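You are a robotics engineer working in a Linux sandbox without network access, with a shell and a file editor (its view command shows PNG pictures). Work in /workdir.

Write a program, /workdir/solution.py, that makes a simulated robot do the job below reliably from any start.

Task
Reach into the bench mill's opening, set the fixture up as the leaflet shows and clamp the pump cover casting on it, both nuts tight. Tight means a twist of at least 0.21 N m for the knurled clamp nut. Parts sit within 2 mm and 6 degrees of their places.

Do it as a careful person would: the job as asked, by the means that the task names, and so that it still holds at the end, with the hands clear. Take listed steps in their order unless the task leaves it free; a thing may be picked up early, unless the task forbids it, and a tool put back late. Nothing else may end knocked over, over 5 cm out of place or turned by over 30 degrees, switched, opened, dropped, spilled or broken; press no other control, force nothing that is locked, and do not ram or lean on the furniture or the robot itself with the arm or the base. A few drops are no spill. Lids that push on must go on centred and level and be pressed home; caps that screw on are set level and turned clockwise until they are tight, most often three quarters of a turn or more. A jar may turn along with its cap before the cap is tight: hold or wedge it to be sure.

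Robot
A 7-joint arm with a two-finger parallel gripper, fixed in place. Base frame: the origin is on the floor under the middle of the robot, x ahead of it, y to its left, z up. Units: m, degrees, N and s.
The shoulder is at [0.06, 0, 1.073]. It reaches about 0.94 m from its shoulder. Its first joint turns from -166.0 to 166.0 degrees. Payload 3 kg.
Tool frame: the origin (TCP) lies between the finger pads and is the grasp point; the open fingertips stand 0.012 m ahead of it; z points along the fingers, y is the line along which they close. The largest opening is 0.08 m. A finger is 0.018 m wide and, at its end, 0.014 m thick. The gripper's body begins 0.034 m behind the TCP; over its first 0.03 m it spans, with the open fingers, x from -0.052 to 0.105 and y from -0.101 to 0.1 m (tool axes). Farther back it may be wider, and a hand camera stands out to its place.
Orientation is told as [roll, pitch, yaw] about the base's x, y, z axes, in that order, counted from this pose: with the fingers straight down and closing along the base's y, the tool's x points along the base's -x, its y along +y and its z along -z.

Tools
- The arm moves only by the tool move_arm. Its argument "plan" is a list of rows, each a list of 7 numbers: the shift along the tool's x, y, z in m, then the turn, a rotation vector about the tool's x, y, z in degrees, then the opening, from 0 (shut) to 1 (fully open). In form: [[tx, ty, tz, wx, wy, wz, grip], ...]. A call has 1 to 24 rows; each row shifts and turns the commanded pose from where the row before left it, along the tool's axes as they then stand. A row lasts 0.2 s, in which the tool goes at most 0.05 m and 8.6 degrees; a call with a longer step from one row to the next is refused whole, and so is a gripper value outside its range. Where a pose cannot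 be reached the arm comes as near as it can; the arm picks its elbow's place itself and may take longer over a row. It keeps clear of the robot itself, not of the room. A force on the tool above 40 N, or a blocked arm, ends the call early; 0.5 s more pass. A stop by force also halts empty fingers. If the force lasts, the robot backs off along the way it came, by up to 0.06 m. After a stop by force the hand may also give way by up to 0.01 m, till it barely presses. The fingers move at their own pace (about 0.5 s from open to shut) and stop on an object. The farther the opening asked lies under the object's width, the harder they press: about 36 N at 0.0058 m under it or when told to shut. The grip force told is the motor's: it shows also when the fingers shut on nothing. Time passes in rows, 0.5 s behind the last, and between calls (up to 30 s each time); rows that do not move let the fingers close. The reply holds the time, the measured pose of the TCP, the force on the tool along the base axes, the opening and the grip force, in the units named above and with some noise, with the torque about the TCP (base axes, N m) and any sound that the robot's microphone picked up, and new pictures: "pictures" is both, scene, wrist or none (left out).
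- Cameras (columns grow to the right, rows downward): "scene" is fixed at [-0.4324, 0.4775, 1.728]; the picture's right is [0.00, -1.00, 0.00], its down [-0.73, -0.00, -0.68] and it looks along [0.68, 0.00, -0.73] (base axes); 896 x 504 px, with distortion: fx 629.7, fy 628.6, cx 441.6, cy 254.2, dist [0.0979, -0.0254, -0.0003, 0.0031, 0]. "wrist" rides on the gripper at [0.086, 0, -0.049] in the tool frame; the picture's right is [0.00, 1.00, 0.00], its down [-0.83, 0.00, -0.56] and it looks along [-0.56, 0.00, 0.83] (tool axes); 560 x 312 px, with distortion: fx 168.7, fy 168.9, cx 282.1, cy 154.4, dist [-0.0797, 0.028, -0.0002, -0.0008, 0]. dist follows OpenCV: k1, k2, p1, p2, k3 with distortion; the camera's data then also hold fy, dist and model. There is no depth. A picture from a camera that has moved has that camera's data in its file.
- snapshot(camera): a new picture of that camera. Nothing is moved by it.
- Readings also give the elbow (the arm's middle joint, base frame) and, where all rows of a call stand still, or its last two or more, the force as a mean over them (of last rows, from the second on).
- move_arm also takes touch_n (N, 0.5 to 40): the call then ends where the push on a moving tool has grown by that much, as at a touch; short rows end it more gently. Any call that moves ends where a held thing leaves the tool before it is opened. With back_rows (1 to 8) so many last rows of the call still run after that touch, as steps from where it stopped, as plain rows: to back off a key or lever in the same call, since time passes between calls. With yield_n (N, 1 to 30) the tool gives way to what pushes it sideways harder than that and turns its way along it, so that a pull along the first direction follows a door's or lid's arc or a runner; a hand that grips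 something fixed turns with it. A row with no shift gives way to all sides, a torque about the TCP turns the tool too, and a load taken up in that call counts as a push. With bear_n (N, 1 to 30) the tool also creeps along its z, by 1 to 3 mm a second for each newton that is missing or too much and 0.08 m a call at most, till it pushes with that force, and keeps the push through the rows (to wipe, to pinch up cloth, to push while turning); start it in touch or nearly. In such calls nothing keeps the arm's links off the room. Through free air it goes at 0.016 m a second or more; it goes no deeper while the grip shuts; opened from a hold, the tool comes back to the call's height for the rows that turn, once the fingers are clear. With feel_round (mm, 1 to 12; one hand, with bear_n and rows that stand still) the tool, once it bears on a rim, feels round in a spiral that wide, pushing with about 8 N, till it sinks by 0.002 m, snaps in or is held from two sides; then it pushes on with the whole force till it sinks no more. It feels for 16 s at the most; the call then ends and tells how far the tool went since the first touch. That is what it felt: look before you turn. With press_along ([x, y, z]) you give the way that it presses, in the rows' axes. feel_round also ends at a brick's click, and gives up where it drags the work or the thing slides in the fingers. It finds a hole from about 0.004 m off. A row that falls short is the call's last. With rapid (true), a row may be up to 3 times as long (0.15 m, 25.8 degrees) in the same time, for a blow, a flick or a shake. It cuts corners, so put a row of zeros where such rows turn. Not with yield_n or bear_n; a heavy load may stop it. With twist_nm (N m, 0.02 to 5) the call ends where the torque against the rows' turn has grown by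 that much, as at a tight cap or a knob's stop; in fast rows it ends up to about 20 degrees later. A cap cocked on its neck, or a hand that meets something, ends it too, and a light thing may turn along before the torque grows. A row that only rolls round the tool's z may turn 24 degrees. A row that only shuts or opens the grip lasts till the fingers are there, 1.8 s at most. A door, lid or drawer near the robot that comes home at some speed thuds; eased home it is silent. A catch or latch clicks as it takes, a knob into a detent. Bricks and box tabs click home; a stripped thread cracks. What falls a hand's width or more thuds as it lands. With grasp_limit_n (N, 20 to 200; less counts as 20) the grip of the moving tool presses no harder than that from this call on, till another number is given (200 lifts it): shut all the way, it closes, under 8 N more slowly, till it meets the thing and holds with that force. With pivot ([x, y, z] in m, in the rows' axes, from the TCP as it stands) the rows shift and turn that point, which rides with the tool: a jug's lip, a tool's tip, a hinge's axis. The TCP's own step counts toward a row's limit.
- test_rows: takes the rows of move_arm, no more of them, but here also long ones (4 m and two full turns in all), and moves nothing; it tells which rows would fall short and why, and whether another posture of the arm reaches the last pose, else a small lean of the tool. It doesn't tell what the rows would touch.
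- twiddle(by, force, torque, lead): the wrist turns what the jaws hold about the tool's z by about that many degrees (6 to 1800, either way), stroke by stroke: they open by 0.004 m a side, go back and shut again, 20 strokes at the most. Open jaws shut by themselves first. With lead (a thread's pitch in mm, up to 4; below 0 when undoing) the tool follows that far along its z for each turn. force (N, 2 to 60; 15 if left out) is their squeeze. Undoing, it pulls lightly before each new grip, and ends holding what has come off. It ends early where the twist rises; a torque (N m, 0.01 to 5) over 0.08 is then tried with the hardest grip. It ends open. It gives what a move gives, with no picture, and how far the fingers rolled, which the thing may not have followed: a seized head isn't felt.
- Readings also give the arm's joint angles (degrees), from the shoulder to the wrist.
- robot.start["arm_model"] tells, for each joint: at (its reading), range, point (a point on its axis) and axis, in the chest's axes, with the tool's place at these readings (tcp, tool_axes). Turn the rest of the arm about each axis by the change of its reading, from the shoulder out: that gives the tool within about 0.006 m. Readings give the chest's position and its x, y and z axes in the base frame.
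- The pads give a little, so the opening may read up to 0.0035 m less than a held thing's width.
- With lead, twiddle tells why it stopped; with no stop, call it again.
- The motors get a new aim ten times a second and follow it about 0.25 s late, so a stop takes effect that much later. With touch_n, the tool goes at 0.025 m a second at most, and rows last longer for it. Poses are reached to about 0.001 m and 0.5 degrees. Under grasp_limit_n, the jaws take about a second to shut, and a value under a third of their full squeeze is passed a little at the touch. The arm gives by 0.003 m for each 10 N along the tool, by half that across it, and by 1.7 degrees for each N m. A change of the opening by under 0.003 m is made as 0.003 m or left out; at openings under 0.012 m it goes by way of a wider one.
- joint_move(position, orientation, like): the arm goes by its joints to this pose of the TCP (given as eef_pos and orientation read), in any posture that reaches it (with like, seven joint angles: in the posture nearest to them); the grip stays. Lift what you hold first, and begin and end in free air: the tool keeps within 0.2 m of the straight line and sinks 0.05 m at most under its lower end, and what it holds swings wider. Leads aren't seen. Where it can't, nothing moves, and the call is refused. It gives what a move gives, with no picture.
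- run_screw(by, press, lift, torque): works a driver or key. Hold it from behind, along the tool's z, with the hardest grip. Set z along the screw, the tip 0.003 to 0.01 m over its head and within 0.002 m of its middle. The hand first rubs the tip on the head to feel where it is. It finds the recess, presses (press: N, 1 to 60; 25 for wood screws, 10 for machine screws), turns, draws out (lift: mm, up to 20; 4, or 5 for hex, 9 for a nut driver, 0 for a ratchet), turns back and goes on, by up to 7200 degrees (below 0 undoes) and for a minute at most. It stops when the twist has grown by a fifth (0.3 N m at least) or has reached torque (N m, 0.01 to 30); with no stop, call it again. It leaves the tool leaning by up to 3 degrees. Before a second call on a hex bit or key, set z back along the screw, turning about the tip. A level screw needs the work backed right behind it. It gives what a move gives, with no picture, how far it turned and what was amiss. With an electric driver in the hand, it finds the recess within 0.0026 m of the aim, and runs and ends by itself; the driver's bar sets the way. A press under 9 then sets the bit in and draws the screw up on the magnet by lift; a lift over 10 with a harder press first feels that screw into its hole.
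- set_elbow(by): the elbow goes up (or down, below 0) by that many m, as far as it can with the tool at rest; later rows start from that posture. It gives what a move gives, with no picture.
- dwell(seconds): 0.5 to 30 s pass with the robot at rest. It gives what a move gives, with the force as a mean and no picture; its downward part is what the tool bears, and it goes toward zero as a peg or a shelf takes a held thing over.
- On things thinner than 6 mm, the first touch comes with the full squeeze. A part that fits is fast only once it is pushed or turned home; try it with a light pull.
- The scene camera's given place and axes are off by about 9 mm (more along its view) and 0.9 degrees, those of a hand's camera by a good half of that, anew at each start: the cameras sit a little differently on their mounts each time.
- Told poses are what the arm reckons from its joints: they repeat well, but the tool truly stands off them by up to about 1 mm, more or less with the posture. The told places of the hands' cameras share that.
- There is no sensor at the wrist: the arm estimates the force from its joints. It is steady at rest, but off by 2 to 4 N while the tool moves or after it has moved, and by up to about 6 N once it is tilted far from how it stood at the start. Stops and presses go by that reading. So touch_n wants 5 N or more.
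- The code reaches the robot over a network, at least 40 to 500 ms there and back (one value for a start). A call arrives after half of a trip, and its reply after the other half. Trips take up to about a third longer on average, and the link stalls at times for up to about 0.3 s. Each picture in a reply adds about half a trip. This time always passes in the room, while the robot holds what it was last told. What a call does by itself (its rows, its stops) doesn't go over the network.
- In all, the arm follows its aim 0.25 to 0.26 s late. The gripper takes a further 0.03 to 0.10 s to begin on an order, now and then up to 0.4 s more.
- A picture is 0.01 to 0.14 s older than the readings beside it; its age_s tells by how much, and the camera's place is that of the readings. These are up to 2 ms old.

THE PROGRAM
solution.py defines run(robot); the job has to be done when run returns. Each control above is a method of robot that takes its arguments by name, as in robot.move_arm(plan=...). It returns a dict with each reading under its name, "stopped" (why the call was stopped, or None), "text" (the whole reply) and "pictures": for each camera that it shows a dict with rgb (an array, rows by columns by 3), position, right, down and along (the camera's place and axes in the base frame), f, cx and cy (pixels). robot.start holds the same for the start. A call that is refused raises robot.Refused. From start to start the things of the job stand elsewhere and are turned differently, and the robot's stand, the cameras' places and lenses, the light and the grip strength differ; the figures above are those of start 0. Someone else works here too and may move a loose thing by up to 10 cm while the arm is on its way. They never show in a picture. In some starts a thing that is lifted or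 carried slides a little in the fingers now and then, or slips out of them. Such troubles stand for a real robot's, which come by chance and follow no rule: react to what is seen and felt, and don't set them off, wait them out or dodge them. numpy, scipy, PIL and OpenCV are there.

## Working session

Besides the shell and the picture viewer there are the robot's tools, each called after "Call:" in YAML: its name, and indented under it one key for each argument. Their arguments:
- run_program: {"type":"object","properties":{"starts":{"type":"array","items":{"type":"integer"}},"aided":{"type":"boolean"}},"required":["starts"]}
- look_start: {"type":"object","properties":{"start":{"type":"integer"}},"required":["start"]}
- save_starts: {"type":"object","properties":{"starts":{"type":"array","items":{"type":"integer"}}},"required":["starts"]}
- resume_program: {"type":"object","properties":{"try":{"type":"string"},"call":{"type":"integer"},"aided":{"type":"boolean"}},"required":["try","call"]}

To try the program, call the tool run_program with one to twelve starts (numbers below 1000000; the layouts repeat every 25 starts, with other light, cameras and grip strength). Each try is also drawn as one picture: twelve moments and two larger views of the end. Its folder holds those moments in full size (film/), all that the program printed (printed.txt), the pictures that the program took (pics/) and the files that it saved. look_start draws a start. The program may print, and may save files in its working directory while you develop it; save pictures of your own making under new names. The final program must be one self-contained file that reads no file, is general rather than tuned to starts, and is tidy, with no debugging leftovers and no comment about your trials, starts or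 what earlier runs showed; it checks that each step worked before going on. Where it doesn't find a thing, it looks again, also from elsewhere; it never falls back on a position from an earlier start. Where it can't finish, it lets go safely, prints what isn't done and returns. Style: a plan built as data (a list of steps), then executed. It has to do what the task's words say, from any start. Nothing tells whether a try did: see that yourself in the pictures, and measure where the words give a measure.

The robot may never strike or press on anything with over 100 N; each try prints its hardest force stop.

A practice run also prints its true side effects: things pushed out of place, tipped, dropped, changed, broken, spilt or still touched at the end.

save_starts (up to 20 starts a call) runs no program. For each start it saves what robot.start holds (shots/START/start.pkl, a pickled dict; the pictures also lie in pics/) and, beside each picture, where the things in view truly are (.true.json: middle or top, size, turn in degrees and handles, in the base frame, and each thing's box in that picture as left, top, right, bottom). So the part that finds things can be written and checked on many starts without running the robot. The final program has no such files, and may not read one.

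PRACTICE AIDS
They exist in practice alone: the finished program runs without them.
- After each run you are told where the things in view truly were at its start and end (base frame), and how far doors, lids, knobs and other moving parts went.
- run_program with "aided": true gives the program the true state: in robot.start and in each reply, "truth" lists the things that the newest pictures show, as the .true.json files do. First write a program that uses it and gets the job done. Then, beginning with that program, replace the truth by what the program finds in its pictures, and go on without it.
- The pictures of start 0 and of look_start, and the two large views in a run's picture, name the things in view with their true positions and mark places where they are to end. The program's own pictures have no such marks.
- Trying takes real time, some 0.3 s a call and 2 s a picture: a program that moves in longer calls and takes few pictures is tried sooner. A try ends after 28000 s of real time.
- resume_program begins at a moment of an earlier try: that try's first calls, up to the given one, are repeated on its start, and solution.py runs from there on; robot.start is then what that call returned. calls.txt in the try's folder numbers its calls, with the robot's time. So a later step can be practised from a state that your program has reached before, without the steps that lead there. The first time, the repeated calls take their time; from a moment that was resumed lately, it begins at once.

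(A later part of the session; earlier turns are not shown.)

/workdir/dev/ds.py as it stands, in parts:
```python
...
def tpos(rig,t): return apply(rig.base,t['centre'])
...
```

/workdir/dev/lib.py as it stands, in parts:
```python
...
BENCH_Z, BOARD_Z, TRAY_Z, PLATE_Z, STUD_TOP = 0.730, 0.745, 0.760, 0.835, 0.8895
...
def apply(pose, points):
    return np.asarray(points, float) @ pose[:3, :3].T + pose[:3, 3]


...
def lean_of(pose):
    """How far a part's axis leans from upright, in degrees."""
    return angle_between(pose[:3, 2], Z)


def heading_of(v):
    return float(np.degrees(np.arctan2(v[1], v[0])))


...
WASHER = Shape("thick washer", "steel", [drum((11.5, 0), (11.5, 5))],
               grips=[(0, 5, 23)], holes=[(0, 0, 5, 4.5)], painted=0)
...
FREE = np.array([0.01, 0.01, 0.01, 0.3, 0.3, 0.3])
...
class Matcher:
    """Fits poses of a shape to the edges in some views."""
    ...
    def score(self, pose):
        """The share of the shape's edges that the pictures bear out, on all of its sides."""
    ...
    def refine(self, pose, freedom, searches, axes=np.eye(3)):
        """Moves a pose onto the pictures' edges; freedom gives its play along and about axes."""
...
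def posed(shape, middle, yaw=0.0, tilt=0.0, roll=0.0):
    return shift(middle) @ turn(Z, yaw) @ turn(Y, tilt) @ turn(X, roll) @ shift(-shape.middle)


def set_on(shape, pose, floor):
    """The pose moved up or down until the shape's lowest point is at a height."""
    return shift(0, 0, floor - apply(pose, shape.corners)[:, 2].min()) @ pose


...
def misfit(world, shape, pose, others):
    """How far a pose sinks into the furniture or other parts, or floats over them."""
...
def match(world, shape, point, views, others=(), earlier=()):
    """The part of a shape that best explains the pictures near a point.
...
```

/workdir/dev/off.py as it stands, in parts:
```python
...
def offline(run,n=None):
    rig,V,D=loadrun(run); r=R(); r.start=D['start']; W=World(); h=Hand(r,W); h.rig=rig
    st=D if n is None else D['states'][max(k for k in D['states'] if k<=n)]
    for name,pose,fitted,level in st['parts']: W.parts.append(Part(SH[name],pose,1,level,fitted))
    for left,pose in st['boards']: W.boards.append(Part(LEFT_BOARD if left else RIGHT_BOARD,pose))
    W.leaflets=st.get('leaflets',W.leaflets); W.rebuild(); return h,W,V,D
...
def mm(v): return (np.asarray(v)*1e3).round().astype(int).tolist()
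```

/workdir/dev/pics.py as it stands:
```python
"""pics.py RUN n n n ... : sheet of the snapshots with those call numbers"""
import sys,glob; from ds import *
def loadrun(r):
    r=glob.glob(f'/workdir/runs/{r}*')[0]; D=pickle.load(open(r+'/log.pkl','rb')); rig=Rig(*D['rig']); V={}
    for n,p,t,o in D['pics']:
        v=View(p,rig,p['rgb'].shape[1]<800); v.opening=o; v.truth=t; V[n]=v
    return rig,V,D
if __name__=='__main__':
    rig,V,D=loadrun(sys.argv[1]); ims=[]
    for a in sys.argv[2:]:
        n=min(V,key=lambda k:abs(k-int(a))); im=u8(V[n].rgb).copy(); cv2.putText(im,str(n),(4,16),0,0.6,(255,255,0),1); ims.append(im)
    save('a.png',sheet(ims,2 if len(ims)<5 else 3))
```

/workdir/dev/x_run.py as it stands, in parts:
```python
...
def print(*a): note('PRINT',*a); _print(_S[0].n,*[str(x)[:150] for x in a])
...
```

```bash
cd /workdir/dev; cat src/l_job.py; cat x_run.py x_log.py off.py
```

```text
# ---------------------------------------------------------------- the steps

NUT_TORQUE, TIGHT_ENOUGH = 0.4, 0.3
THREAD_PITCH, THREAD_LENGTH = 1.25, 0.008
THICKEST_TIP = 0.0085
ATTEMPTS = 10


def loose_parts(hand, shape):
    """The parts of a shape that are still to be fitted, those with the most room first."""
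    def room(part):
        on_fixture = part.middle[2] > PLATE_Z
        return hand.world.part_room(part, shift(0, 0, 0.02) @ part.pose)[0] - lean_of(part.pose) / 5000 + on_fixture
    return sorted((p for p in hand.world.parts if p.shape is shape and not p.fitted), key=room)[::-1]


def move_aside(hand, part, aside):
    """Moves a part into the open by the surest means that will do; gives whether one did."""
    carry = plan_tidying(Planner(hand, part), aside) or plan_moving(hand, part)
    stroke = (not carry or carry.grasp.doubt > 0.5) and plan_shoving(hand, part)
    note("tidy", carry and carry.grasp.rough, carry and carry.grasp.doubt, carry and carry.cost, carry and lean_of(carry.end), stroke and stroke.pressing, stroke and stroke.cost)
    if stroke:
        shove(hand, part, stroke)
    elif carry:
        take(hand, part, carry)
        put_down(hand, carry.end)
    return bool(stroke or carry)


def clear_way(hand, part):
    """Moves aside a loose part that is in the way of another; gives whether there was one."""
    near = [p for p in others_than(hand.world, part) if not p.fitted and p.distance(part.middle) < 0.11]
    near.sort(key=lambda p: (not plan_tidying(Planner(hand, part, [p]), aside=True), p.distance(part.middle)))
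    for other in near:
        look_again(hand, other)
        if move_aside(hand, other, aside=True):
            return True
    return False


def fetch(hand, step):
    """Takes a part so that it can go straight to its place, tidying first where that is needed."""
    for _ in range(10):
        parts = loose_parts(hand, step.shape)
        if not parts:
            raise Lost(f"no loose {step.shape.name} has been found")
        for part in parts:
            look_again(hand, part)
            carry = Planner(hand, part, centred=True).carry_to(spins_of(step.shape, step.seat))
            note("plan", part.shape.name, part.middle * 1e3, lean_of(part.pose), part.score, carry and carry.cost)
            if carry:
                take(hand, part, carry)
                return part, carry.end
        if not (any(move_aside(hand, part, aside=False) for part in parts)
                or any(clear_way(hand, part) for part in parts)):
            raise Lost(f"no way was found to take the {step.shape.name}", parts[0])
    raise Trouble(f"the {step.shape.name} could not be set upright")


def fit(hand, step):
    """Puts a part into its place on the fixture."""
    part, end = fetch(hand, step)
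    if not work_home(hand, end, step.lead_in):
        raise Trouble(f"the {step.shape.name} would not go home")
    let_go(hand)
    if not sits_at(hand, part, step.seat):
        raise Trouble(f"the {step.shape.name} does not sit in its place")
    if step.shape is POST and gauge_top(hand, part) > THICKEST_TIP:
        part.pose = part.pose @ END_FOR_END
        move_aside(hand, part, aside=False)
        raise Trouble("the heel post stood on its head")
    part.fitted = True


def twist_reached(stopped):
    """The torque that a reason for the end of twiddling vouches for."""
    told = re.search(r"at about ([\d.]+) N m", stopped)
    return NUT_TORQUE if "torque asked for" in stopped else float(told[1]) if told else 0.0


def tighten(hand, step):
    """Runs a nut down its stud until the twist says that it is tight."""
    nut = min((p for p in hand.world.parts if p.shape is NUT), key=lambda p: gap_between(p.pose, step.seat)[0])
    place, stopped = step.seat[:3, 3] + 0.021 * Z, None
    hand.set_opening(NUT.grips[0, 2] + 0.012)
    hand.travel(hand_at(place + 0.035 * Z))
    for _ in range(8):
        if hand.line(hand_at(place, heading_of(-hand.pose[:, 0])), step=0.003, touch_n=8):
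            raise Trouble("the hand met something on its way to the nut")
        stopped = hand.call("twiddle", by=1800, force=15, torque=NUT_TORQUE, lead=THREAD_PITCH)
        if stopped:
            break
    hand.line(backed_off(hand.commanded, APPROACH), step=0.01)
    if twist_reached(stopped or "") < TIGHT_ENOUGH:
        raise Trouble(f"the nut did not come tight: {stopped}")
    if not sits_at(hand, nut, step.seat):
        raise Trouble("the nut is not down on its washer")


@dataclass
class Step:
    """An action on a part, its pose afterward, and how far above that it meets the fixture."""
    name: str
    action: callable
    shape: Shape
    seat: np.ndarray
    lead_in: float = 0.0


def seat(xy, height, heading=0.0):
    return shift(*xy, PLATE_Z + height) @ turn(Z, heading)


SIDES = ("left", "right")
PLAN = [
    *[Step(f"{where} rest pad", fit, PAD, seat(xy, -0.010), 0.010)
      for where, xy in zip((*SIDES, "front"), PAD_HOLES)],
    *[Step(f"{side} locating pin", fit, PIN, seat(xy, -0.010), 0.010) for side, xy in zip(SIDES, PIN_HOLES)],
    *[Step(f"{side} heel post", fit, POST, seat(xy, -0.010), 0.010) for side, xy in zip(SIDES, POST_HOLES)],
    Step("casting", fit, CASTING, seat((-0.0075, 0), 0.014), 0.017),
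    *[Step(f"{side} strap clamp", fit, CLAMP, seat((0, y), 0.022, heading), 0.033)
      for side, y, heading in zip(SIDES, (0.087, -0.087), (-90, 90))],
    *[Step(f"{side} washer", fit, WASHER, seat(xy, 0.034), 0.021) for side, xy in zip(SIDES, STUDS)],
    *[Step(f"{side} nut on its stud", fit, NUT, seat(xy, 0.039 + THREAD_LENGTH), 0.008)
      for side, xy in zip(SIDES, STUDS)],
    *[Step(f"{side} nut tight", tighten, NUT, seat(xy, 0.039)) for side, xy in zip(SIDES, STUDS)],
]


def put_aside(hand):
    """Puts the held part down in the open, or failing that right under the hand."""
    part = hand.held
    hand.line(shift(0, 0, 0.02) @ hand.commanded, step=0.004, touch_n=15)
    part.pose = hand.pose @ hand.in_hand
    ends, costs = open_places(hand, part)
    costs += stand_costs(hand, ends @ inverse(hand.in_hand), hand.held_width + 0.005, (part,))
    for k in np.argsort(costs)[:min(4, np.isfinite(costs).sum())]:
        try:
            return put_down(hand, ends[k], beyond=0.02)
        except Lost:
            raise
        except Trouble:
            continue
    hand.line(shift(0, 0, BENCH_Z - hand.pose[2, 3]) @ hand.commanded, step=0.003, touch_n=6)
    let_go(hand)


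def make_safe(hand):
    """Leaves the hand empty, open and in free air."""
    if hand.held:
        put_aside(hand)
    else:
        hand.set_opening(hand.opening + 0.008 * (hand.grip == 0))
        hand.line(backed_off(hand.commanded, 0.03), step=0.005, touch_n=15)


def recover(hand, trouble, afresh):
    """Frees the hand and finds what has been lost, or afresh all parts that lie about."""
    world = hand.world
    make_safe(hand)
    if afresh:
        world.parts = [part for part in world.parts if part.fitted or part.middle[2] > PLATE_Z]
    if isinstance(trouble, Lost):
        world.parts = others_than(world, trouble.part)
    if afresh or isinstance(trouble, Lost):
        take_stock(hand)


def carry_out(hand, step):
    """Does a step, mending what goes wrong on the way."""
    trouble = None
    for attempt in range(ATTEMPTS):
        try:
            if trouble:
                recover(hand, trouble, afresh=attempt % 4 == 0)
            step.action(hand, step)
            return
        except Trouble as error:
            trouble = error
            print(f"{step.name}: {error}")
    raise GiveUp(str(trouble))


def run(robot):
    hand, to_do = Hand(robot, World()), list(PLAN)
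    try:
        take_bearings(hand)
        take_stock(hand)
        while to_do:
            carry_out(hand, to_do[0])
            to_do.pop(0)
        print("The fixture is set up and the casting is clamped.")
    except (GiveUp, Trouble) as reason:
        print(f"Stopped: {reason}. Not done: {', '.join(step.name for step in to_do)}.")
    try:
        make_safe(hand)
        hand.travel(hand_at((-0.2, 0.0, 1.0)))
    except (GiveUp, Trouble) as reason:
        print(f"The arm stays where it is: {reason}.")
_S=[]
def note(*a):
    f=lambda x: np.round(np.float64(x),2).tolist() if isinstance(x,(float,np.floating,np.ndarray)) else x
    _S[0].say(*map(f,a))
_run,_Hand,_out,_stock=run,Hand,carry_out,take_stock
def Hand(r,w):
    h=_Hand(r,w); r.hand=h; return h
def carry_out(h,step):
    note('STEP',step.name,'cpu',_t.process_time()-_S[0].t0); _S[0].states[_S[0].n]=state(h.world); _out(h,step)
def take_stock(h,*a,**k):
    _stock(h,*a,**k); note('stock',' '.join(f'{p.shape.name.split()[-1]}{(p.middle[:2]*1e3).round().astype(int).tolist()}/{lean_of(p.pose):.0f}/{p.score:.2f}' for p in h.world.parts if not p.fitted))
    _S[0].states[_S[0].n]=state(h.world)
    m=[s.name for s in KIT if missing(h.world,s)]
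    if m: print('stock: missing',m)
_print=print
def print(*a): note('PRINT',*a); _print(_S[0].n,*[str(x)[:150] for x in a])
def run(robot):
    S=Spy(robot); _S.append(S); S.states={}
    try: _run(S)
    finally: S.dump(holds=S.__dict__.get("holds"),states=S.states,**state(S.hand.world))
_hold=check_hold
def check_hold(h):
    S=_S[0]; b=h.in_hand; s=h.held.shape; _hold(h); v=View(S.pics[-1][1],h.rig); ts=[t for t in S.pics[-1][2] or [] if t['name']==s.name]
    S.__dict__.setdefault('holds',{})[S.n]=(s.name,b,h.in_hand)
    if ts:
        c=[apply(inverse(v.tool),apply(h.rig.base,t['centre']))-apply(b,s.middle) for t in ts]; k=np.argmin(np.linalg.norm(c,axis=1))
        note('truehold',c[k]*1e3,'tilt',ts[k]['tilt'],'believed',lean_of(v.tool@b),'UPDATED' if h.in_hand is not b else '')
ATTEMPTS=7
import pickle,time as _t
class Spy:
    """dev: logs calls, keeps the truth and the pictures"""
    def __init__(s,robot):
        s.r=robot; s.f=open('calls.log','w'); s.n=0; s.truth={}; s.last_truth=[]; s.hand=None; s.pics=[]; s.start=robot.start; s.Refused=robot.Refused; s.t0=_t.process_time(); s.time=0
    def say(s,*a):
        s.f.write(f'   # '+' '.join(str(x) for x in a)+'\n'); s.f.flush()
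    def __getattr__(s,k):
        fn=getattr(s.r,k)
        def call(**kw):
            s.n+=1
            try: r=fn(**kw)
            except s.r.Refused as e:
                s.f.write(f'{s.n} {k} REFUSED {str(e)[:200]}\n'); raise
            if r.get('truth'): s.last_truth=r['truth']
            if k=='snapshot':
                s.pics.append((s.n,r['pictures'][kw['camera']],r.get('truth'),s.hand.opening if s.hand else 0.08)); s.f.write(f'{s.n} snap\n')
            else:
                b=s.hand.rig.base if s.hand else np.eye(4); s.time=r['time']
                a={x:(len(y) if x=='plan' else y) for x,y in kw.items() if x not in('position','orientation','like')}
                R=b[:3,:3]@Rotation.from_euler('xyz',r['orientation'],degrees=True).as_matrix(); e=Rotation.from_matrix(R).as_euler('xyz',degrees=True)
                s.f.write(f"{s.n} {k} {a} t={r['time']:.0f} p={(apply(b,r['eef_pos'])*1e3).round(1).tolist()} o={e.round(1).tolist()} F={(b[:3,:3]@r['force']).round(1).tolist()} M={(b[:3,:3]@r['moment']).round(2).tolist()} gap={r['finger_gap']*1e3:.1f} {'STOP '+str(r['stopped']) if r['stopped'] else ''}\n")
                if k in('twiddle',) or 'feel_round' in kw or 'bear_n' in kw or 'sound' in r and r['sound']: s.f.write('      '+' | '.join(l for l in r['text'].split('\n') if not l.startswith(('time','eef','orient','force','moment','finger','gripper','joint','elbow','chest')))[:600]+'\n')
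            s.f.flush()
            return r
        return call
    def dump(s,**more):
        h=s.hand
        pickle.dump(dict(pics=s.pics,rig=(h.rig.told_mount,h.rig.base,h.rig.camera_error,h.rig.bench_colour),start=s.start,**more),open('log.pkl','wb'))
def mm(v): return (np.asarray(v)*1e3).round(1).tolist()
def resumed(robot,name):
    import glob
    D=pickle.load(open(glob.glob(f'/workdir/runs/{name}*')[0]+'/log.pkl','rb'))
    S=Spy(robot); S.start=D['start']; W=World(); h=Hand(S,W); S.hand=h
    h.rig=Rig(*D['rig']); h.reply=robot.start; h.aim=inverse(h.rig.base)@h.pose; h.grip=h.opening/0.08
    SH={s.name:s for s in KIT}
    for name,pose,fitted,level in D.get('parts',[]): W.parts.append(Part(SH[name],pose,1,level,fitted))
    for left,pose in D.get('boards',[]): W.boards.append(Part(LEFT_BOARD if left else RIGHT_BOARD,pose))
    W.leaflets=D.get('leaflets',W.leaflets); W.rebuild()
    return S,W,h
def state(W): return dict(leaflets=W.leaflets,parts=[(p.shape.name,p.pose,p.fitted,p.level) for p in W.parts],boards=[(b.shape is LEFT_BOARD,b.pose) for b in W.boards])
from pics import *
import lib,time
lib.note=lambda *a: print('   note',*[np.round(np.float64(x),2).tolist() if isinstance(x,(float,np.floating,np.ndarray)) else x for x in a])
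class R: Refused=Exception
def offline(run,n=None):
    rig,V,D=loadrun(run); r=R(); r.start=D['start']; W=World(); h=Hand(r,W); h.rig=rig
    st=D if n is None else D['states'][max(k for k in D['states'] if k<=n)]
    for name,pose,fitted,level in st['parts']: W.parts.append(Part(SH[name],pose,1,level,fitted))
    for left,pose in st['boards']: W.boards.append(Part(LEFT_BOARD if left else RIGHT_BOARD,pose))
    W.leaflets=st.get('leaflets',W.leaflets); W.rebuild(); return h,W,V,D
def nearest(W,x,y): return min(W.parts,key=lambda p:np.hypot(p.middle[0]-x/1e3,p.middle[1]-y/1e3))
def desc(c):
    if not c: return None
    f=lambda P:(mm(P[:3,3]),Rotation.from_matrix((P@FINGERS_DOWN)[:3,:3]).as_euler('xyz',degrees=True).round().tolist())
    return f"cost {c.cost:.1f} (grasp {c.grasp.cost:.1f}) take {f(c.start@c.grasp.tool)} leave {f(c.end@c.grasp.tool)} lean {lean_of(c.end):.0f}"
def mm(v): return (np.asarray(v)*1e3).round().astype(int).tolist()
```

```bash
cd /workdir/dev; cat pics.py ed.py res; cat t_ok.py; ./lg 031_start153 560 680 170 | grep -v "joint_move\|move_arm" | head -70
```

```text
"""pics.py RUN n n n ... : sheet of the snapshots with those call numbers"""
import sys,glob; from ds import *
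def loadrun(r):
    r=glob.glob(f'/workdir/runs/{r}*')[0]; D=pickle.load(open(r+'/log.pkl','rb')); rig=Rig(*D['rig']); V={}
    for n,p,t,o in D['pics']:
        v=View(p,rig,p['rgb'].shape[1]<800); v.opening=o; v.truth=t; V[n]=v
    return rig,V,D
if __name__=='__main__':
    rig,V,D=loadrun(sys.argv[1]); ims=[]
    for a in sys.argv[2:]:
        n=min(V,key=lambda k:abs(k-int(a))); im=u8(V[n].rgb).copy(); cv2.putText(im,str(n),(4,16),0,0.6,(255,255,0),1); ims.append(im)
    save('a.png',sheet(ims,2 if len(ims)<5 else 3))
def sub(p,a,b):
    p='/workdir/dev/src/'+p; s=open(p).read(); assert s.count(a)==1,(p,s.count(a),a); open(p,'w').write(s.replace(a,b))
def span(p,a,b,new):
    """replace from the start of a up to the start of b (None: to the end)"""
    p='/workdir/dev/src/'+p; s=open(p).read(); i=s.index(a); j=len(s) if b is None else s.index(b,i+1); open(p,'w').write(s[:i]+new+s[j:])
#!/bin/bash
# res RUN "step name" nsteps : build a resume program; prints the call to resume from
f=$(ls -d /workdir/runs/$1*|head -1)
read n m < <(awk -v s="# STEP $2" '/^[0-9]/{n=$1; if($2!="snap")m=$1} index($0,s){print n,m; exit}' $f/calls.log)
echo "RES=('$1',$n,$3)" > /tmp/cfg.py; cd /workdir/dev; python build.py x_log.py x_run.py /tmp/cfg.py x_res.py; echo try $(basename $f) call $m
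"""worst true offsets (mm, deg) at the last sighting of each fitted part, relative to the fixture as the pads/pins/posts give it"""
from off import *
import sys
for run in [r.split('/')[-1] for a in sys.argv[1:] for r in sorted(glob.glob(f'/workdir/runs/{a}*'))]:
    rig,V,D=loadrun(run); last={}
    steps=[s for s in PLAN if 'on its stud' not in s.name]
    for n in sorted(V):
        for t in V[n].truth or []:
            p=tpos(rig,t)
            if t['name'] in SH and p[2]>0.83 and abs(p[1])<0.14:
                k=min((s for s in steps if s.shape.name==t['name']),key=lambda s:np.linalg.norm(s.seat[:2,3]-p[:2]))
                c=apply(k.seat,(k.shape.corners.min(0)+k.shape.corners.max(0))/2)
                if np.linalg.norm(p-c)<0.012: last[k.name]=(p-c,0 if k.shape.spins else (t['yaw']+heading_of(rig.base[:,0])-heading_of(k.seat[:,0])+45)%90-45,t['tilt'],k.shape)
    ref=np.mean([d for d,a,t,s in last.values() if s in SPIGOTED],0)*(1,1,0)
    w=max(last,key=lambda k:np.linalg.norm((last[k][0]-ref)[:2]))
    print(run,len(last),'of 14; worst xy',w,'%.1f'%(np.linalg.norm((last[w][0]-ref)[:2])*1e3),'z %.1f'%(1e3*max(abs(v[0][2]) for v in last.values())),'yaw %.0f'%max(abs(v[1]) for v in last.values()),'tilt',{k:v[2] for k,v in last.items() if v[2]>2})
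561 J p=[79.9,327.0,799.4] o=[-0.1,34.0,140.0] F=[3.0,-0.5,-1.8] gap=7.9 
563 J p=[90.6,345.8,803.6] o=[0.1,16.9,140.0] F=[0.7,0.1,-2.0] gap=7.9 
565 J p=[74.3,360.2,800.0] o=[0.0,34.0,140.0] F=[3.0,-2.3,-2.8] gap=7.9 
   # stock nut[-224,-112]/0/0.69 nut[-247,-397]/0/0.61 washer[-175,309]/0/0.60 washer[-166,376]/0/0.35
567 J p=[-170.9,333.9,811.6] o=[-0.2,17.1,80.0] F=[1.4,0.4,-2.5] gap=7.9 
569 J p=[-168.3,305.2,816.2] o=[-0.2,0.1,-40.0] F=[0.3,2.1,-1.3] gap=7.9 
   # plan thick washer [-174.85,307.42,755.5] 0.0 0.49 1.65
571 {plan: 1} p=[-168.3,305.1,816.2] o=[0.2,-0.0,-39.9] F=[0.1,2.5,-1.5] gap=41.0 
572 J p=[-174.4,307.8,811.2] o=[-0.1,0.1,44.2] F=[0.8,-0.1,-2.6] gap=41.0 
   # last 1.0 0.38 1.58
574 {plan: 1,touch_n: 8} p=[-174.1,308.0,790.6] o=[-0.1,0.1,44.1] F=[-0.1,1.3,-0.5] gap=41.0 
575 {plan: 9,touch_n: 7} p=[-174.1,308.0,765.6] o=[-0.1,0.1,44.1] F=[0.2,0.6,0.1] gap=41.0 
576 {plan: 1} p=[-174.1,308.0,765.6] o=[-0.1,0.1,44.1] F=[0.2,0.5,-0.1] gap=22.0 
577 {plan: 4} p=[-174.1,307.9,795.7] o=[-0.1,0.0,44.1] F=[0.1,1.3,-2.4] gap=22.0 
578 J p=[-173.5,308.6,815.9] o=[-0.1,0.1,44.1] F=[0.3,1.1,-1.4] gap=22.0 
579 J p=[0.6,86.0,934.7] o=[-0.1,0.2,89.7] F=[0.2,0.5,-1.9] gap=22.0 
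580 J p=[0.3,86.6,914.6] o=[-0.2,0.4,89.9] F=[0.4,1.7,-1.4] gap=22.0 
   # hold thick washer 0.73 [0.57,0.24,0.23,0.15] -0.72
   # truehold [-0.34,0.25,-0.17] tilt 3 believed 0.14 
582 {plan: 1,touch_n: 8} p=[0.3,86.6,914.7] o=[-0.2,0.4,89.9] F=[0.4,1.7,-1.4] gap=22.0 
583 {plan: 18,touch_n: 6} p=[0.3,86.8,881.5] o=[-0.1,0.0,89.9] F=[0.1,1.6,1.0] gap=22.0 
584 {plan: 1} p=[0.3,86.8,880.2] o=[-0.1,0.0,89.9] F=[1.0,1.4,-1.8] gap=34.9 
585 {plan: 5} p=[-0.5,86.3,925.7] o=[-0.1,0.0,89.9] F=[-0.4,0.7,-1.5] gap=34.9 
587 J p=[-1.4,87.6,925.4] o=[-0.1,-15.1,19.9] F=[0.9,0.4,-1.6] gap=34.9 
   # seat thick washer 0.52 [0.93,0.29,-0.0] 0.0 False
   # STEP right washer cpu 182.72
589 J p=[-1.4,87.5,945.2] o=[-0.2,-15.0,20.1] F=[-0.1,1.1,-1.2] gap=34.9 
590 J p=[-147.2,393.3,803.2] o=[0.2,17.0,40.1] F=[2.7,0.4,-1.8] gap=34.9 
592 J p=[-162.9,368.4,808.4] o=[-0.1,0.1,-80.3] F=[0.4,1.0,-1.3] gap=34.9 
   # plan thick washer [-165.23,376.09,747.5] 0.0 0.31 2.44
594 {plan: 1} p=[-162.7,368.4,808.4] o=[-0.1,0.1,-80.2] F=[0.5,0.9,-1.7] gap=32.0 
595 J p=[-165.2,376.0,802.2] o=[0.0,0.2,29.3] F=[1.0,1.3,-1.3] gap=32.0 
   # last 1.0 0.3 3.02
597 {plan: 1,touch_n: 8} p=[-166.5,375.6,782.2] o=[0.0,0.2,29.2] F=[0.1,1.0,-1.6] gap=32.0 
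598 {plan: 9,touch_n: 7} p=[-165.7,375.5,757.0] o=[0.0,0.2,29.2] F=[0.7,0.1,-1.3] gap=32.0 
599 {plan: 1} p=[-165.1,374.4,757.2] o=[-0.1,0.2,29.1] F=[2.4,-3.4,-1.7] gap=17.3 
   # PRINT right washer: the fingers did not close on the thick washer as they should
600 {plan: 1} p=[-166.4,375.9,757.0] o=[-0.1,-0.3,29.1] F=[0.1,-0.4,-2.5] gap=25.0 
601 {plan: 7,touch_n: 15} p=[-166.5,375.4,787.3] o=[-0.1,-0.3,29.1] F=[1.1,0.8,-2.5] gap=25.0 
602 J p=[-141.4,369.0,804.1] o=[-0.3,17.0,-20.2] F=[-0.1,2.0,-2.4] gap=25.0 
604 J p=[-167.0,383.5,808.1] o=[-0.3,0.1,99.9] F=[2.8,0.4,-1.8] gap=25.0 
   # plan thick washer [-162.83,372.67,747.5] 0.0 0.33 2.44
606 {plan: 1} p=[-167.0,383.3,808.0] o=[-0.2,0.0,99.8] F=[2.8,0.4,-1.7] gap=32.0 
607 J p=[-162.7,373.4,802.5] o=[-0.1,-0.2,4.1] F=[0.9,0.4,-2.2] gap=32.0 
   # last 1.0 0.34 1.73
609 {plan: 1,touch_n: 8} p=[-163.1,374.4,782.6] o=[-0.1,-0.2,4.2] F=[0.2,1.6,-2.7] gap=32.0 
610 {plan: 9,touch_n: 7} p=[-163.2,374.2,757.3] o=[-0.1,-0.2,4.2] F=[2.3,1.1,-0.7] gap=32.0 
611 {plan: 1} p=[-163.0,373.4,757.6] o=[-0.1,-0.2,4.2] F=[2.5,-1.4,-0.4] gap=16.7 
   # PRINT right washer: the fingers did not close on the thick washer as they should
612 {plan: 1} p=[-163.0,373.2,757.6] o=[-0.1,-0.2,4.2] F=[2.1,1.0,-0.7] gap=24.7 
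613 {plan: 7,touch_n: 15} p=[-163.2,374.0,787.5] o=[-0.1,-0.2,4.2] F=[1.1,1.6,-2.6] gap=24.7 
614 J p=[-138.5,365.9,804.0] o=[-0.0,17.2,-19.9] F=[0.1,0.8,-1.4] gap=24.7 
616 J p=[-165.1,380.5,808.9] o=[-0.2,0.0,100.2] F=[0.2,-0.2,-1.9] gap=24.7 
   # PRINT right washer: the thick washer is no longer where it was
618 {plan: 1} p=[-165.1,380.4,808.8] o=[-0.2,0.0,100.1] F=[0.1,-0.0,-2.0] gap=24.7 
619 {plan: 7,touch_n: 15} p=[-165.3,380.4,838.4] o=[-0.2,0.0,100.0] F=[1.8,0.8,-2.7] gap=24.7 
620 J p=[-164.9,380.4,858.3] o=[-0.2,0.0,100.0] F=[1.9,0.8,-3.8] gap=24.7 
621 J p=[-159.4,161.0,904.6] o=[0.0,0.1,0.1] F=[0.6,1.1,-2.7] gap=24.7 
622 J p=[-153.8,-59.1,891.1] o=[0.2,33.7,40.1] F=[2.3,1.6,-3.3] gap=24.7 
623 J p=[-153.4,-58.3,871.3] o=[-0.1,33.8,39.9] F=[1.3,0.9,-1.3] gap=24.7 
625 J p=[-125.0,-280.0,870.6] o=[0.2,33.9,60.2] F=[1.6,-0.6,-2.7] gap=24.7 
627 J p=[-29.1,-215.5,871.5] o=[-0.2,34.1,79.9] F=[3.0,-0.2,-2.6] gap=24.7 
629 J p=[-29.1,-215.6,891.5] o=[-0.2,34.1,79.9] F=[2.7,-1.0,-2.0] gap=24.7 
630 J p=[-99.6,-250.8,936.9] o=[0.1,0.0,-0.1] F=[1.6,0.6,-1.9] gap=24.7 
631 J p=[99.4,-286.8,922.1] o=[-0.2,0.0,100.0] F=[0.1,-0.4,-1.7] gap=24.7 
632 J p=[99.6,-286.7,902.6] o=[-0.2,0.1,99.9] F=[0.6,0.8,-0.4] gap=24.7 
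634 J p=[-14.4,-393.3,877.3] o=[-0.2,17.2,79.7] F=[2.0,0.6,-1.6] gap=24.7 
636 J p=[-14.7,-393.4,896.8] o=[-0.1,17.2,79.9] F=[2.4,-0.6,-3.7] gap=24.7 
637 J p=[-99.8,-129.3,924.5] o=[-0.2,0.0,-0.0] F=[1.8,-0.1,-1.7] gap=24.7 
638 J p=[-177.9,135.1,891.4] o=[-0.2,34.1,80.4] F=[2.3,-0.9,-3.1] gap=24.7 
```

```bash
cd /workdir/dev; cat src/j_grasp.py src/j_shove.py
```

```text
# ---------------------------------------------------------------- choosing how to hold a part

PAD_MIDDLE, PAD_HALF = np.array([0, 0, 0.0025]), np.array([0.009, 1, 0.0095])
ALONG_CLAMP = (0.0, 0.014, -0.014, 0.026, -0.026)
APPROACH = 0.045


@dataclass(eq=False)
class Grasp:
    """The tool's pose in a part's frame, and the part's width between the fingers.

    In a rough grasp the part may turn as the fingers close, the more so the greater the
    doubt: it serves only to move the part.
    """
    tool: np.ndarray
    width: float
    cost: float
    rough: bool = False
    doubt: float = 0.0


def pinches(bottom, top, pitch):
    """Tool poses at a pitch whose pads touch enough of a stretch of a part's axis, with costs."""
    line = np.linspace((0, 0, bottom), (0, 0, top), 40)
    asides = (0.0, 0.004, -0.004, 0.008, -0.008) if abs(pitch) > 12 else (0.0,)
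    for aside, z in product(asides, np.arange(bottom - 0.0075, top + 0.01, 0.002)):
        tool = hand_at((aside, 0, z), 0, pitch)
        local = apply(inverse(tool), line)
        touching = local[box_distance(local, PAD_MIDDLE, PAD_HALF) < 0]
        length = len(touching) / len(line) * (top - bottom)
        if length > min(0.006, 0.8 * (top - bottom)) and touching[:, 2].mean() > 0.002:
            short = max(0, 1 - length / min(0.011, 0.9 * (top - bottom)))
            yield tool, abs(pitch) / 12 + 100 * abs(touching[:, 0].mean()) + 3 * short


@lru_cache(maxsize=None)
def grasps_of(shape, centred=False):
    """The ways to pinch a shape, the best first; for a round one, only those from one side."""
    grasps = []
    along = ALONG_CLAMP if shape is CLAMP and not centred else (0.0,)
    yaws = (0,) if shape.spins else (0, 180) if shape is CLAMP else range(0, 360, 15)
    pitches = range(-150, 151, 5) if shape.spins else range(-60, 61, 10)
    for (rank, (bottom, top, width)), pitch in product(enumerate(shape.grips), pitches):
        for (tool, cost), x, yaw in product(pinches(bottom, top, pitch), along, yaws):
            pose = shift(x, 0, 0) @ turn(Z, yaw) @ tool
            if hand_distance(apply(inverse(pose), shape.points), width + 0.005, 0.003) > 0.002:
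                grasps.append(Grasp(pose, width, cost + 1.5 * rank + 50 * abs(x)))
    return sorted(grasps, key=lambda grasp: grasp.cost)


def pinched_span(local, half_width=0.009, depth=FINGERTIP - 0.001):
    """How far a part's points (tool frame) that the pads sweep reach toward each finger."""
    y = local[(np.abs(local[:, 0]) < half_width) & (local[:, 2] < depth), 1]
    return np.array([y.max(), -y.min()]) if len(y) else np.zeros(2)


def rough_grasp(world, part, tool, points):
    """The grasp that comes of centring a tool on a part, as low as it may go; None if it would slip."""
    for _ in range(3):
        sides = pinched_span(apply(inverse(tool), points))
        tool = tool @ shift(0, (sides[0] - sides[1]) / 2, 0)
        g = sides.sum() / 2
        tips = apply(tool, box_corners((-0.009, 0.009), (g, g + 0.0185, -g, -g - 0.0185), [FINGERTIP]))
        spare = (tips[:, 2] - world.floor_under(tips)).min() - 0.0006
        tool = shift(0, 0, -min(spare, apply(tool, PAD_MIDDLE)[2] - part.middle[2])) @ tool
    local = apply(inverse(tool), points)
    sides = pinched_span(local)
    slope = (pinched_span(local, depth=FINGERTIP + 0.003) - sides).max() / 0.004
    skew = (pinched_span(local, half_width=0.013) - sides).max() / 0.004
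    if slope > 0.6 or skew > 1.2 or not 0.008 < sides.sum() < FULL_OPENING - 0.01 or np.ptp(sides) > 0.002:
        return None
    shallow = (sides - pinched_span(local, depth=FINGERTIP - 0.005)).max() / 0.004
    doubt = slope + skew
    return Grasp(inverse(part.pose) @ tool, sides.sum(), 3 * doubt + min(shallow, 2), True, doubt)


def rough_grasps(world, part):
    """The ways to close the fingers on a part as it lies, the best first."""
    shape, grasps = part.shape, []
    points = apply(part.pose, shape.skin)
    alongs = ALONG_CLAMP if shape is CLAMP else (0.0,)
    for along, yaw, pitch, roll in product(alongs, range(0, 360, 10), (0, 17, -17, 34, -34), (0, 11, -11, 22, -22)):
        tool = hand_at(apply(part.pose, shape.middle + along * X), yaw, pitch) @ turn(X, roll)
        grasp = rough_grasp(world, part, tool @ shift(0, 0, -0.007), points)
        if grasp:
            grasp.cost += 60 * abs(along) + abs(pitch) / 25 + abs(roll) / 20
            grasps.append(grasp)
    return sorted(grasps, key=lambda grasp: grasp.cost)


def spins_of(shape, pose, step=15):
    """The poses that look the same as a part's pose; the first has its y axis level."""
    if not shape.spins:
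        return [pose]
    level = pose @ turn(Z, heading_of(pose[2, :2]) if lean_of(pose) > 0.5 else 0)
    return [level @ turn(Z, angle) for angle in range(0, 360, step)]


def backed_off(poses, distance):
    """Tool poses drawn back as nearly upward as fingers can go that straddle a part."""
    poses = np.array(poses)
    closing = poses[..., :3, 1]
    poses[..., :3, 3] += distance * unit(Z - closing * closing[..., 2:])
    return poses


def stand_costs(hand, poses, opening, without):
    """How awkward each tool pose and the way out of it are; infinite where they can't be had."""
    world, costs = hand.world, np.full(len(poses), np.inf)
    free = np.flatnonzero((poses[:, 2, 2] < -0.35) & (np.abs(poses[:, 2, 1]) < 0.5))
    below = world.hand_room(poses[free], opening, without, 0.003)
    free, below = free[below > 0.0003], below[below > 0.0003]
    if not len(free):
        return costs
    poses = poses[free]
    beside = np.min([world.hand_room(backed_off(poses, gone), opening, without, 0.008)
                     for gone in (0.004, 0.02, APPROACH)], axis=0)
    joints, limits = hand.posture(np.vstack([poses, backed_off(poses, APPROACH)]))
    limits, links = (values.reshape(2, -1).min(0) for values in (limits, hand.link_room(joints)))
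    cost = ((0.004 / np.maximum(beside, 1e-4)) ** 2 + 0.0004 / below
            + np.maximum(0, 20 - limits) / 10 + poses[:, 2, 2] + 1)
    for snag in world.snags:
        cost += 6 * (np.abs(poses - snag)[:, :3] < np.c_[np.full((3, 3), 0.2), (0.01, 0.01, 0.06)]).all((1, 2))
    costs[free] = np.where((beside > 0.001) & (limits > 2) & (links > 0.003), cost, np.inf)
    return costs


@dataclass
class Carry:
    """A grasp, the part's pose for taking it so, and its pose where it is left."""
    grasp: Grasp
    start: np.ndarray
    end: np.ndarray
    cost: float


class Planner:
    """Looks for ways to carry one part, as though some others were not there."""

    def __init__(self, hand, part, without=(), rough=False, centred=False):
        self.hand, self.part, self.without = hand, part, (part, *without)
        self.grasps = rough_grasps(hand.world, part) if rough else grasps_of(part.shape, centred)
        self.starts = np.array([part.pose] if rough else spins_of(part.shape, part.pose))
        self.known = {}

    def taking(self, grasp):
        if grasp not in self.known:
            self.known[grasp] = stand_costs(self.hand, self.starts @ grasp.tool,
                                            grasp.width + 0.007, self.without)
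        return self.known[grasp]

    def carry_to(self, ends, extra=0.0, worst=20.0):
        """The least awkward carry to one of some poses, each with an extra cost, or None."""
        best, ends = None, np.array(ends)
        for grasp in self.grasps:
            if grasp.cost + 0.8 > worst or not len(ends):
                break
            taking = self.taking(grasp)
            if grasp.cost + taking.min() + 0.4 > worst:
                continue
            leaving = extra + stand_costs(self.hand, ends @ grasp.tool, grasp.width + 0.005, (self.part,))
            cost = grasp.cost + taking.min() + leaving.min()
            if cost < worst:
                best, worst = Carry(grasp, self.starts[taking.argmin()], ends[leaving.argmin()], cost), cost
        return best


def free_spots(world, part):
    """Level places with room all round, some on the bench and some on the boards, with costs."""
    grid = level_grid(np.arange(-0.19, 0.08, 0.01), np.arange(-0.39, 0.49, 0.01), 0.0).reshape(-1, 3)
    grid = grid[np.abs(grid[:, 1]) > MILL_SIDE + 0.055]
    grid[:, 2] = world.floor_under(grid)
    flat = np.ptp(world.floor_under(grid[:, None] + circle(part.shape.reach + 0.006)), axis=1) == 0
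    flat &= cKDTree(world.sockets).query(grid)[0] > 0.022
    things = np.vstack([other.points() for other in world.parts if other is not part] + world.pegs + [-X])
    room = cKDTree(things[:, :2]).query(grid[:, :2])[0] - part.shape.reach
    costs = 0.02 / np.maximum(room, 1e-4) + 2 * np.linalg.norm(grid - part.middle, axis=1)
    spots = []
    for k in np.argsort(costs):
        alike = [spot for spot, _ in spots if spot[2] == grid[k, 2]]
        apart = all(np.linalg.norm(grid[k] - spot) > 0.06 for spot in alike)
        if flat[k] and room[k] > 0.008 and len(alike) < 4 and apart:
            spots.append((grid[k], costs[k]))
    return spots


def resting_places(hand, part, tilts):
    """Poses in which a part could be put down at some tilts and taken again, and their costs."""
    shape, poses, costs = part.shape, [], []
    for (spot, cost), yaw in product(free_spots(hand.world, part), range(0, 360, 30)):
        lying = 45 < tilts[0] < 135
        again = [hand_at(spot + 0.018 * Z, yaw + side, pitch) for side, pitch in
                 (((0, 50), (180, -33)) if lying else product(range(0, 360, 180 if shape is CLAMP else 90), [0]))]
        cost += stand_costs(hand, np.array(again), shape.grips[0, 2] + 0.007, (part,)).min()
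        for tilt in tilts if np.isfinite(cost) else ():
            pose = set_on(shape, posed(shape, spot, yaw, tilt), spot[2])
            sides = [pose, pose @ turn(Z, 180)] if tilt else [pose]
            poses += sides
            costs += [cost + abs(tilt - tilts[0]) / 4] * len(sides)
    return np.reshape(poses, (-1, 4, 4)), np.array(costs)


def tilts_for(part):
    """Tilts at which to put a part down, from those that help most to the one that it has."""
    lean, choices = lean_of(part.pose), []
    if lean < 115:
        choices.append((0, 5) if part.shape.spins else (0,))
    if part.shape.spins and lean > 60:
        choices.append((90, 96) if lean > 115 else (90,))
    if part.shape is NUT and 25 < lean < 60:
        choices.append((46,))
    return choices + [(180,)] * (lean > 135)


def open_places(hand, part):
    """Poses in which a part could be left as it lies, or levelled a little, to be taken from any side."""
    shape, poses, costs = part.shape, [], []
    lean = lean_of(part.pose)
    rights = [0] + [by for by in (10, 20, 30, 40) if by < lean + 5 and (lean < 60 or shape is CLAMP)]
    attitude = shift(-part.middle) @ part.pose
    for spot, cost in free_spots(hand.world, part):
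        again = np.array([hand_at(spot + 0.018 * Z, yaw) for yaw in range(0, 360, 30)])
        again = stand_costs(hand, again, shape.grips[0, 2] + 0.007, (part,)).reshape(2, -1).min(0)
        for yaw, by in product(range(0, 360, 45), rights):
            pose = shift(spot) @ turn(Z, yaw) @ turn(np.cross(part.pose[:3, 2], Z), by) @ attitude
            poses.append(set_on(shape, pose, spot[2]))
            costs.append(cost + np.minimum(again, 8).mean() + (rights[-1] - by) / (10 if lean < 60 else 1))
    return np.reshape(poses, (-1, 4, 4)), np.array(costs)


def plan_moving(hand, part):
    """A rough carry that leaves a part in the open."""
    return Planner(hand, part, rough=True).carry_to(*open_places(hand, part), worst=30.0)


def plan_tidying(planner, aside=False):
    """A carry that leaves a part in the open, as nearly upright as can be unless it only goes aside."""
    for tilts in tilts_for(planner.part)[::-1 if aside else 1]:
        carry = planner.carry_to(*resting_places(planner.hand, planner.part, tilts), worst=30.0)
        if carry:
            return carry
    return None


# ---------------------------------------------------------------- shoving what cannot be gripped

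@dataclass
class Stroke:
    """The tool's way as it presses on a part with shut fingers, or rakes it with open ones."""
    start: np.ndarray
    end: np.ndarray
    pressing: bool
    cost: float


def moved_by(pose, steps):
    return np.array([shift(step) @ pose for step in steps])


def awkwardness(hand, part, point):
    """How hemmed in and how far off a part would be with its middle at a point."""
    probes = [hand_at(point + 0.008 * Z, yaw, pitch) for yaw in range(0, 360, 30) for pitch in (-25, 0, 25)]
    blocked = np.isinf(stand_costs(hand, np.array(probes), part.shape.grips[0, 2] + 0.007, (part,)))
    inside = hand.world.floor_under(point) > BOARD_Z
    return 10 * blocked.mean() + 15 * np.linalg.norm((point - (-0.125 * X if inside else hand.arm.shoulder))[:2])


def useful_pulls(hand, part):
    """Level shifts that would leave a part less awkward to take, and the change that each makes."""
    world, pulls, changes = hand.world, [], []
    now = awkwardness(hand, part, part.middle)
    lifted = shift(0, 0, 0.004) @ part.pose
    room = min(world.part_room(part, lifted)[0], 0.002) - 0.001
    for pull in np.vstack([circle(length, 0, 32) for length in (0.025, 0.05, 0.08)]):
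        way = np.linspace(0, 1, 13)[:, None] * pull
        level = np.ptp(world.floor_under(part.middle + way[:, None] + circle(0.005, 0, 8))) == 0
        safe = (part.middle + pull)[0] > min(BENCH_FRONT + 0.04, part.middle[0]) - 0.001
        if level and safe and world.part_room(part, moved_by(lifted, way)).min() > room:
            pulls.append(pull)
            changes.append(awkwardness(hand, part, part.middle + pull) - now)
    order = [k for k in np.argsort(changes) if changes[k] < -0.25]
    return np.array(pulls)[order], np.array(changes)[order]


def best_stroke(hand, part, start, pulls, costs, pressing):
    """The least awkward stroke from a start by one of some pulls, each with a cost of its own."""
    ways = moved_by(start, np.vstack([pulls * share for share in (0.25, 0.5, 0.75, 1.0)]))
    along = stand_costs(hand, ways, 0.0 if pressing else FULL_OPENING, (part,))
    costs = costs + along.reshape(4, -1).max(0)
    return Stroke(start, shift(pulls[costs.argmin()]) @ start, pressing, costs.min())


@lru_cache(maxsize=None)
def pressing_attitudes():
    """Tool orientations that lean by up to 60 degrees, every way and with every spin."""
    return np.array([turn(Z, way) @ turn(Y, lean) @ turn(Z, spin - way) @ FINGERS_DOWN
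                     for lean in range(0, 61, 5) for way in range(0, 360 if lean else 1, 15)
                     for spin in range(0, 360, 15)])


@lru_cache(maxsize=None)
def raking_attitudes():
    """Tool orientations in which the fingers close roughly along y."""
    return np.array([hand_at((0, 0, 0), yaw, pitch) @ turn(X, roll) for yaw, pitch, roll in
                     product((-5, 0, 5), range(-50, 51, 2), range(-18, 19, 3))])


def touches(hand, attitudes, corners, spot, side, opening, without):
    """The best tool poses that bring to a spot those of some corners that are farthest to a side."""
    poses = attitudes.copy()
    corners = corners @ poses[:, :3, :3].swapaxes(1, 2)
    leading = (corners @ side > (corners @ side).max(1, keepdims=True) - 0.0005)[..., None]
    poses[:, :3, 3] = spot - (corners * leading).sum(1) / leading.sum(1)
    costs = stand_costs(hand, poses, opening, without) + 4 * (poses[:, 2, 2] + 1)
    return [(poses[k], costs[k]) for k in np.argsort(costs)[:12] if np.isfinite(costs[k])]


def hemmed_side(world, part):
    """The direction from just above a part to the nearest furniture."""
    above = part.middle + 0.02 * Z
    return unit(world.distance(above - 0.002 * np.eye(3)) - world.distance(above + 0.002 * np.eye(3)))


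def pressing_strokes(hand, part, pulls, changes):
    """Strokes with the shut fingertips on the flat top of a part."""
    points = apply(part.pose, part.shape.skin)
    top = points[points[:, 2] > points[:, 2].max() - 0.0005]
    centre = top.mean(0)
    rims = [top[np.linalg.norm(top - toward, axis=1).argmin()]
            for toward in (hand.arm.shoulder, centre - hemmed_side(hand.world, part))]
    tips = box_corners((-0.009, 0.009), (-0.0145, 0.0145), [FINGERTIP])
    for spot in [centre] + [rim + 0.005 * unit(centre - rim) for rim in rims]:
        for start, cost in touches(hand, pressing_attitudes(), tips, spot, -Z, 0.0, (part,)):
            cost += 40 * np.linalg.norm(spot - centre)
            yield best_stroke(hand, part, start, pulls, cost + changes, pressing=True)


def raking_strokes(hand, part, pulls, changes, overlap):
    """Strokes with one finger of the open hand behind a part, reaching past its middle by an overlap."""
    side, points = hemmed_side(hand.world, part), part.points()
    floor, top = points[:, 2].min(), points[:, 2].max()
    headings = np.round([heading_of(pull) for pull in pulls])
    for heading, finger in product(list(dict.fromkeys(headings))[:6], (1, -1)):
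        chosen, ahead = headings == heading, apply(turn(Z, heading), X)
        attitudes = turn(Z, heading + 90 * finger) @ raking_attitudes()
        tip = box_corners((-0.009, 0.009), [finger * FULL_OPENING / 2], [FINGERTIP])
        behind = part.middle + overlap * side - (((part.middle - points) @ ahead).max() + 0.002) * ahead
        for height in np.arange(top - 0.003, floor + 0.002, -0.004):
            starts = touches(hand, attitudes, tip, np.r_[behind[:2], height], side, FULL_OPENING, ())
            if not starts:
                break
            for (start, cost), drop in product(starts[:4], np.arange(0, height - floor, 0.003)):
                cost += 200 * (2 * (height - floor) - drop)
                yield best_stroke(hand, part, start, pulls[chosen] - drop * Z, cost + 2 * changes[chosen],
                                  pressing=False)


def plan_shoving(hand, part):
    """The best stroke that draws a part toward the open, or None."""
    pulls, changes = useful_pulls(hand, part)
    flat = part.shape not in SPIGOTED and not 3 < lean_of(part.pose) < 177
    rakes = [partial(raking_strokes, overlap=overlap) for overlap in (0.008, 0.004, 0.0, -0.004)]
    for strokes in [pressing_strokes] * flat + rakes if len(pulls) else ():
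        best = min(strokes(hand, part, pulls, changes), key=lambda stroke: stroke.cost, default=None)
        if best and np.isfinite(best.cost):
            return best
    return None
```

```bash
cd /workdir/dev; cat > t_lean.py <<'EOF'
from off import *
h,W,V,D=offline('031_start153',590)
print([mm(p) for p in W.pegs])
for ns in ((591,593),(603,605),(615,617)):
    vs=[V[n] for n in ns]
    t=min([t for t in vs[0].truth if t['name']=='thick washer'],key=lambda t:abs(tpos(h.rig,t)[1]-.377))
    p=tpos(h.rig,t); print(ns,mm(p),t['tilt'])
    m=Matcher(W,WASHER,vs)
    out=[]
    for yaw in range(0,360,45):
      for tilt in (38,):
        P=set_on(WASHER,posed(WASHER,np.array([-.165,.376,.75]),yaw,tilt),BOARD_Z)
        P=m.refine(P,FREE,[0.007,0.0035]); P=m.refine(P,FREE,[0.0035,0.003,0]); P=m.refine(P,FREE,[0.006,0.003,0,0])
        out.append((round(m.score(P),2),yaw,mm(apply(P,WASHER.middle)),round(lean_of(P)),round(heading_of(P[:,2])),round(misfit(W,WASHER,P,[])*1e3,1)))
    for o in sorted(out)[::-1][:4]: print('  ',o)
    r=match(W,WASHER,np.array([-.165,.376,.75]),vs); print('   match',r.score,mm(r.middle),lean_of(r.pose))
EOF
python t_lean.py
```

```text
[[-172, 367, 753], [-176, 307, 753]]
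(591, 593) [-167, 377, 754] 38
   (0.46, 135, [-167, 378, 754], 42, 72, 0.3)
   (0.46, 45, [-167, 378, 754], 43, 73, 0.1)
   (0.45, 90, [-167, 378, 754], 43, 73, 0.4)
   (0.45, 0, [-166, 377, 753], 37, 63, 0.4)
   match 0.3018589439282075 [-165, 376, 748] 0.0
(603, 605) [-163, 375, 754] 40
   (0.54, 45, [-162, 374, 755], 43, 49, 0.4)
   (0.53, 0, [-162, 374, 755], 42, 49, 0.4)
   (0.39, 135, [-169, 375, 754], 53, 118, 1.9)
   (0.39, 90, [-169, 375, 754], 53, 118, 1.7)
   match 0.3269703438859761 [-163, 373, 748] 0.0
(615, 617) [-162, 373, 754] 39
   (0.58, 0, [-161, 372, 755], 43, 7, 0.4)
   (0.4, 315, [-164, 375, 750], 45, -78, 5.3)
   (0.4, 270, [-164, 376, 747], 35, -95, 6.1)
   (0.4, 225, [-164, 376, 747], 33, -91, 6.0)
   match 0.2803618048598109 [-166, 378, 748] 0.0
```

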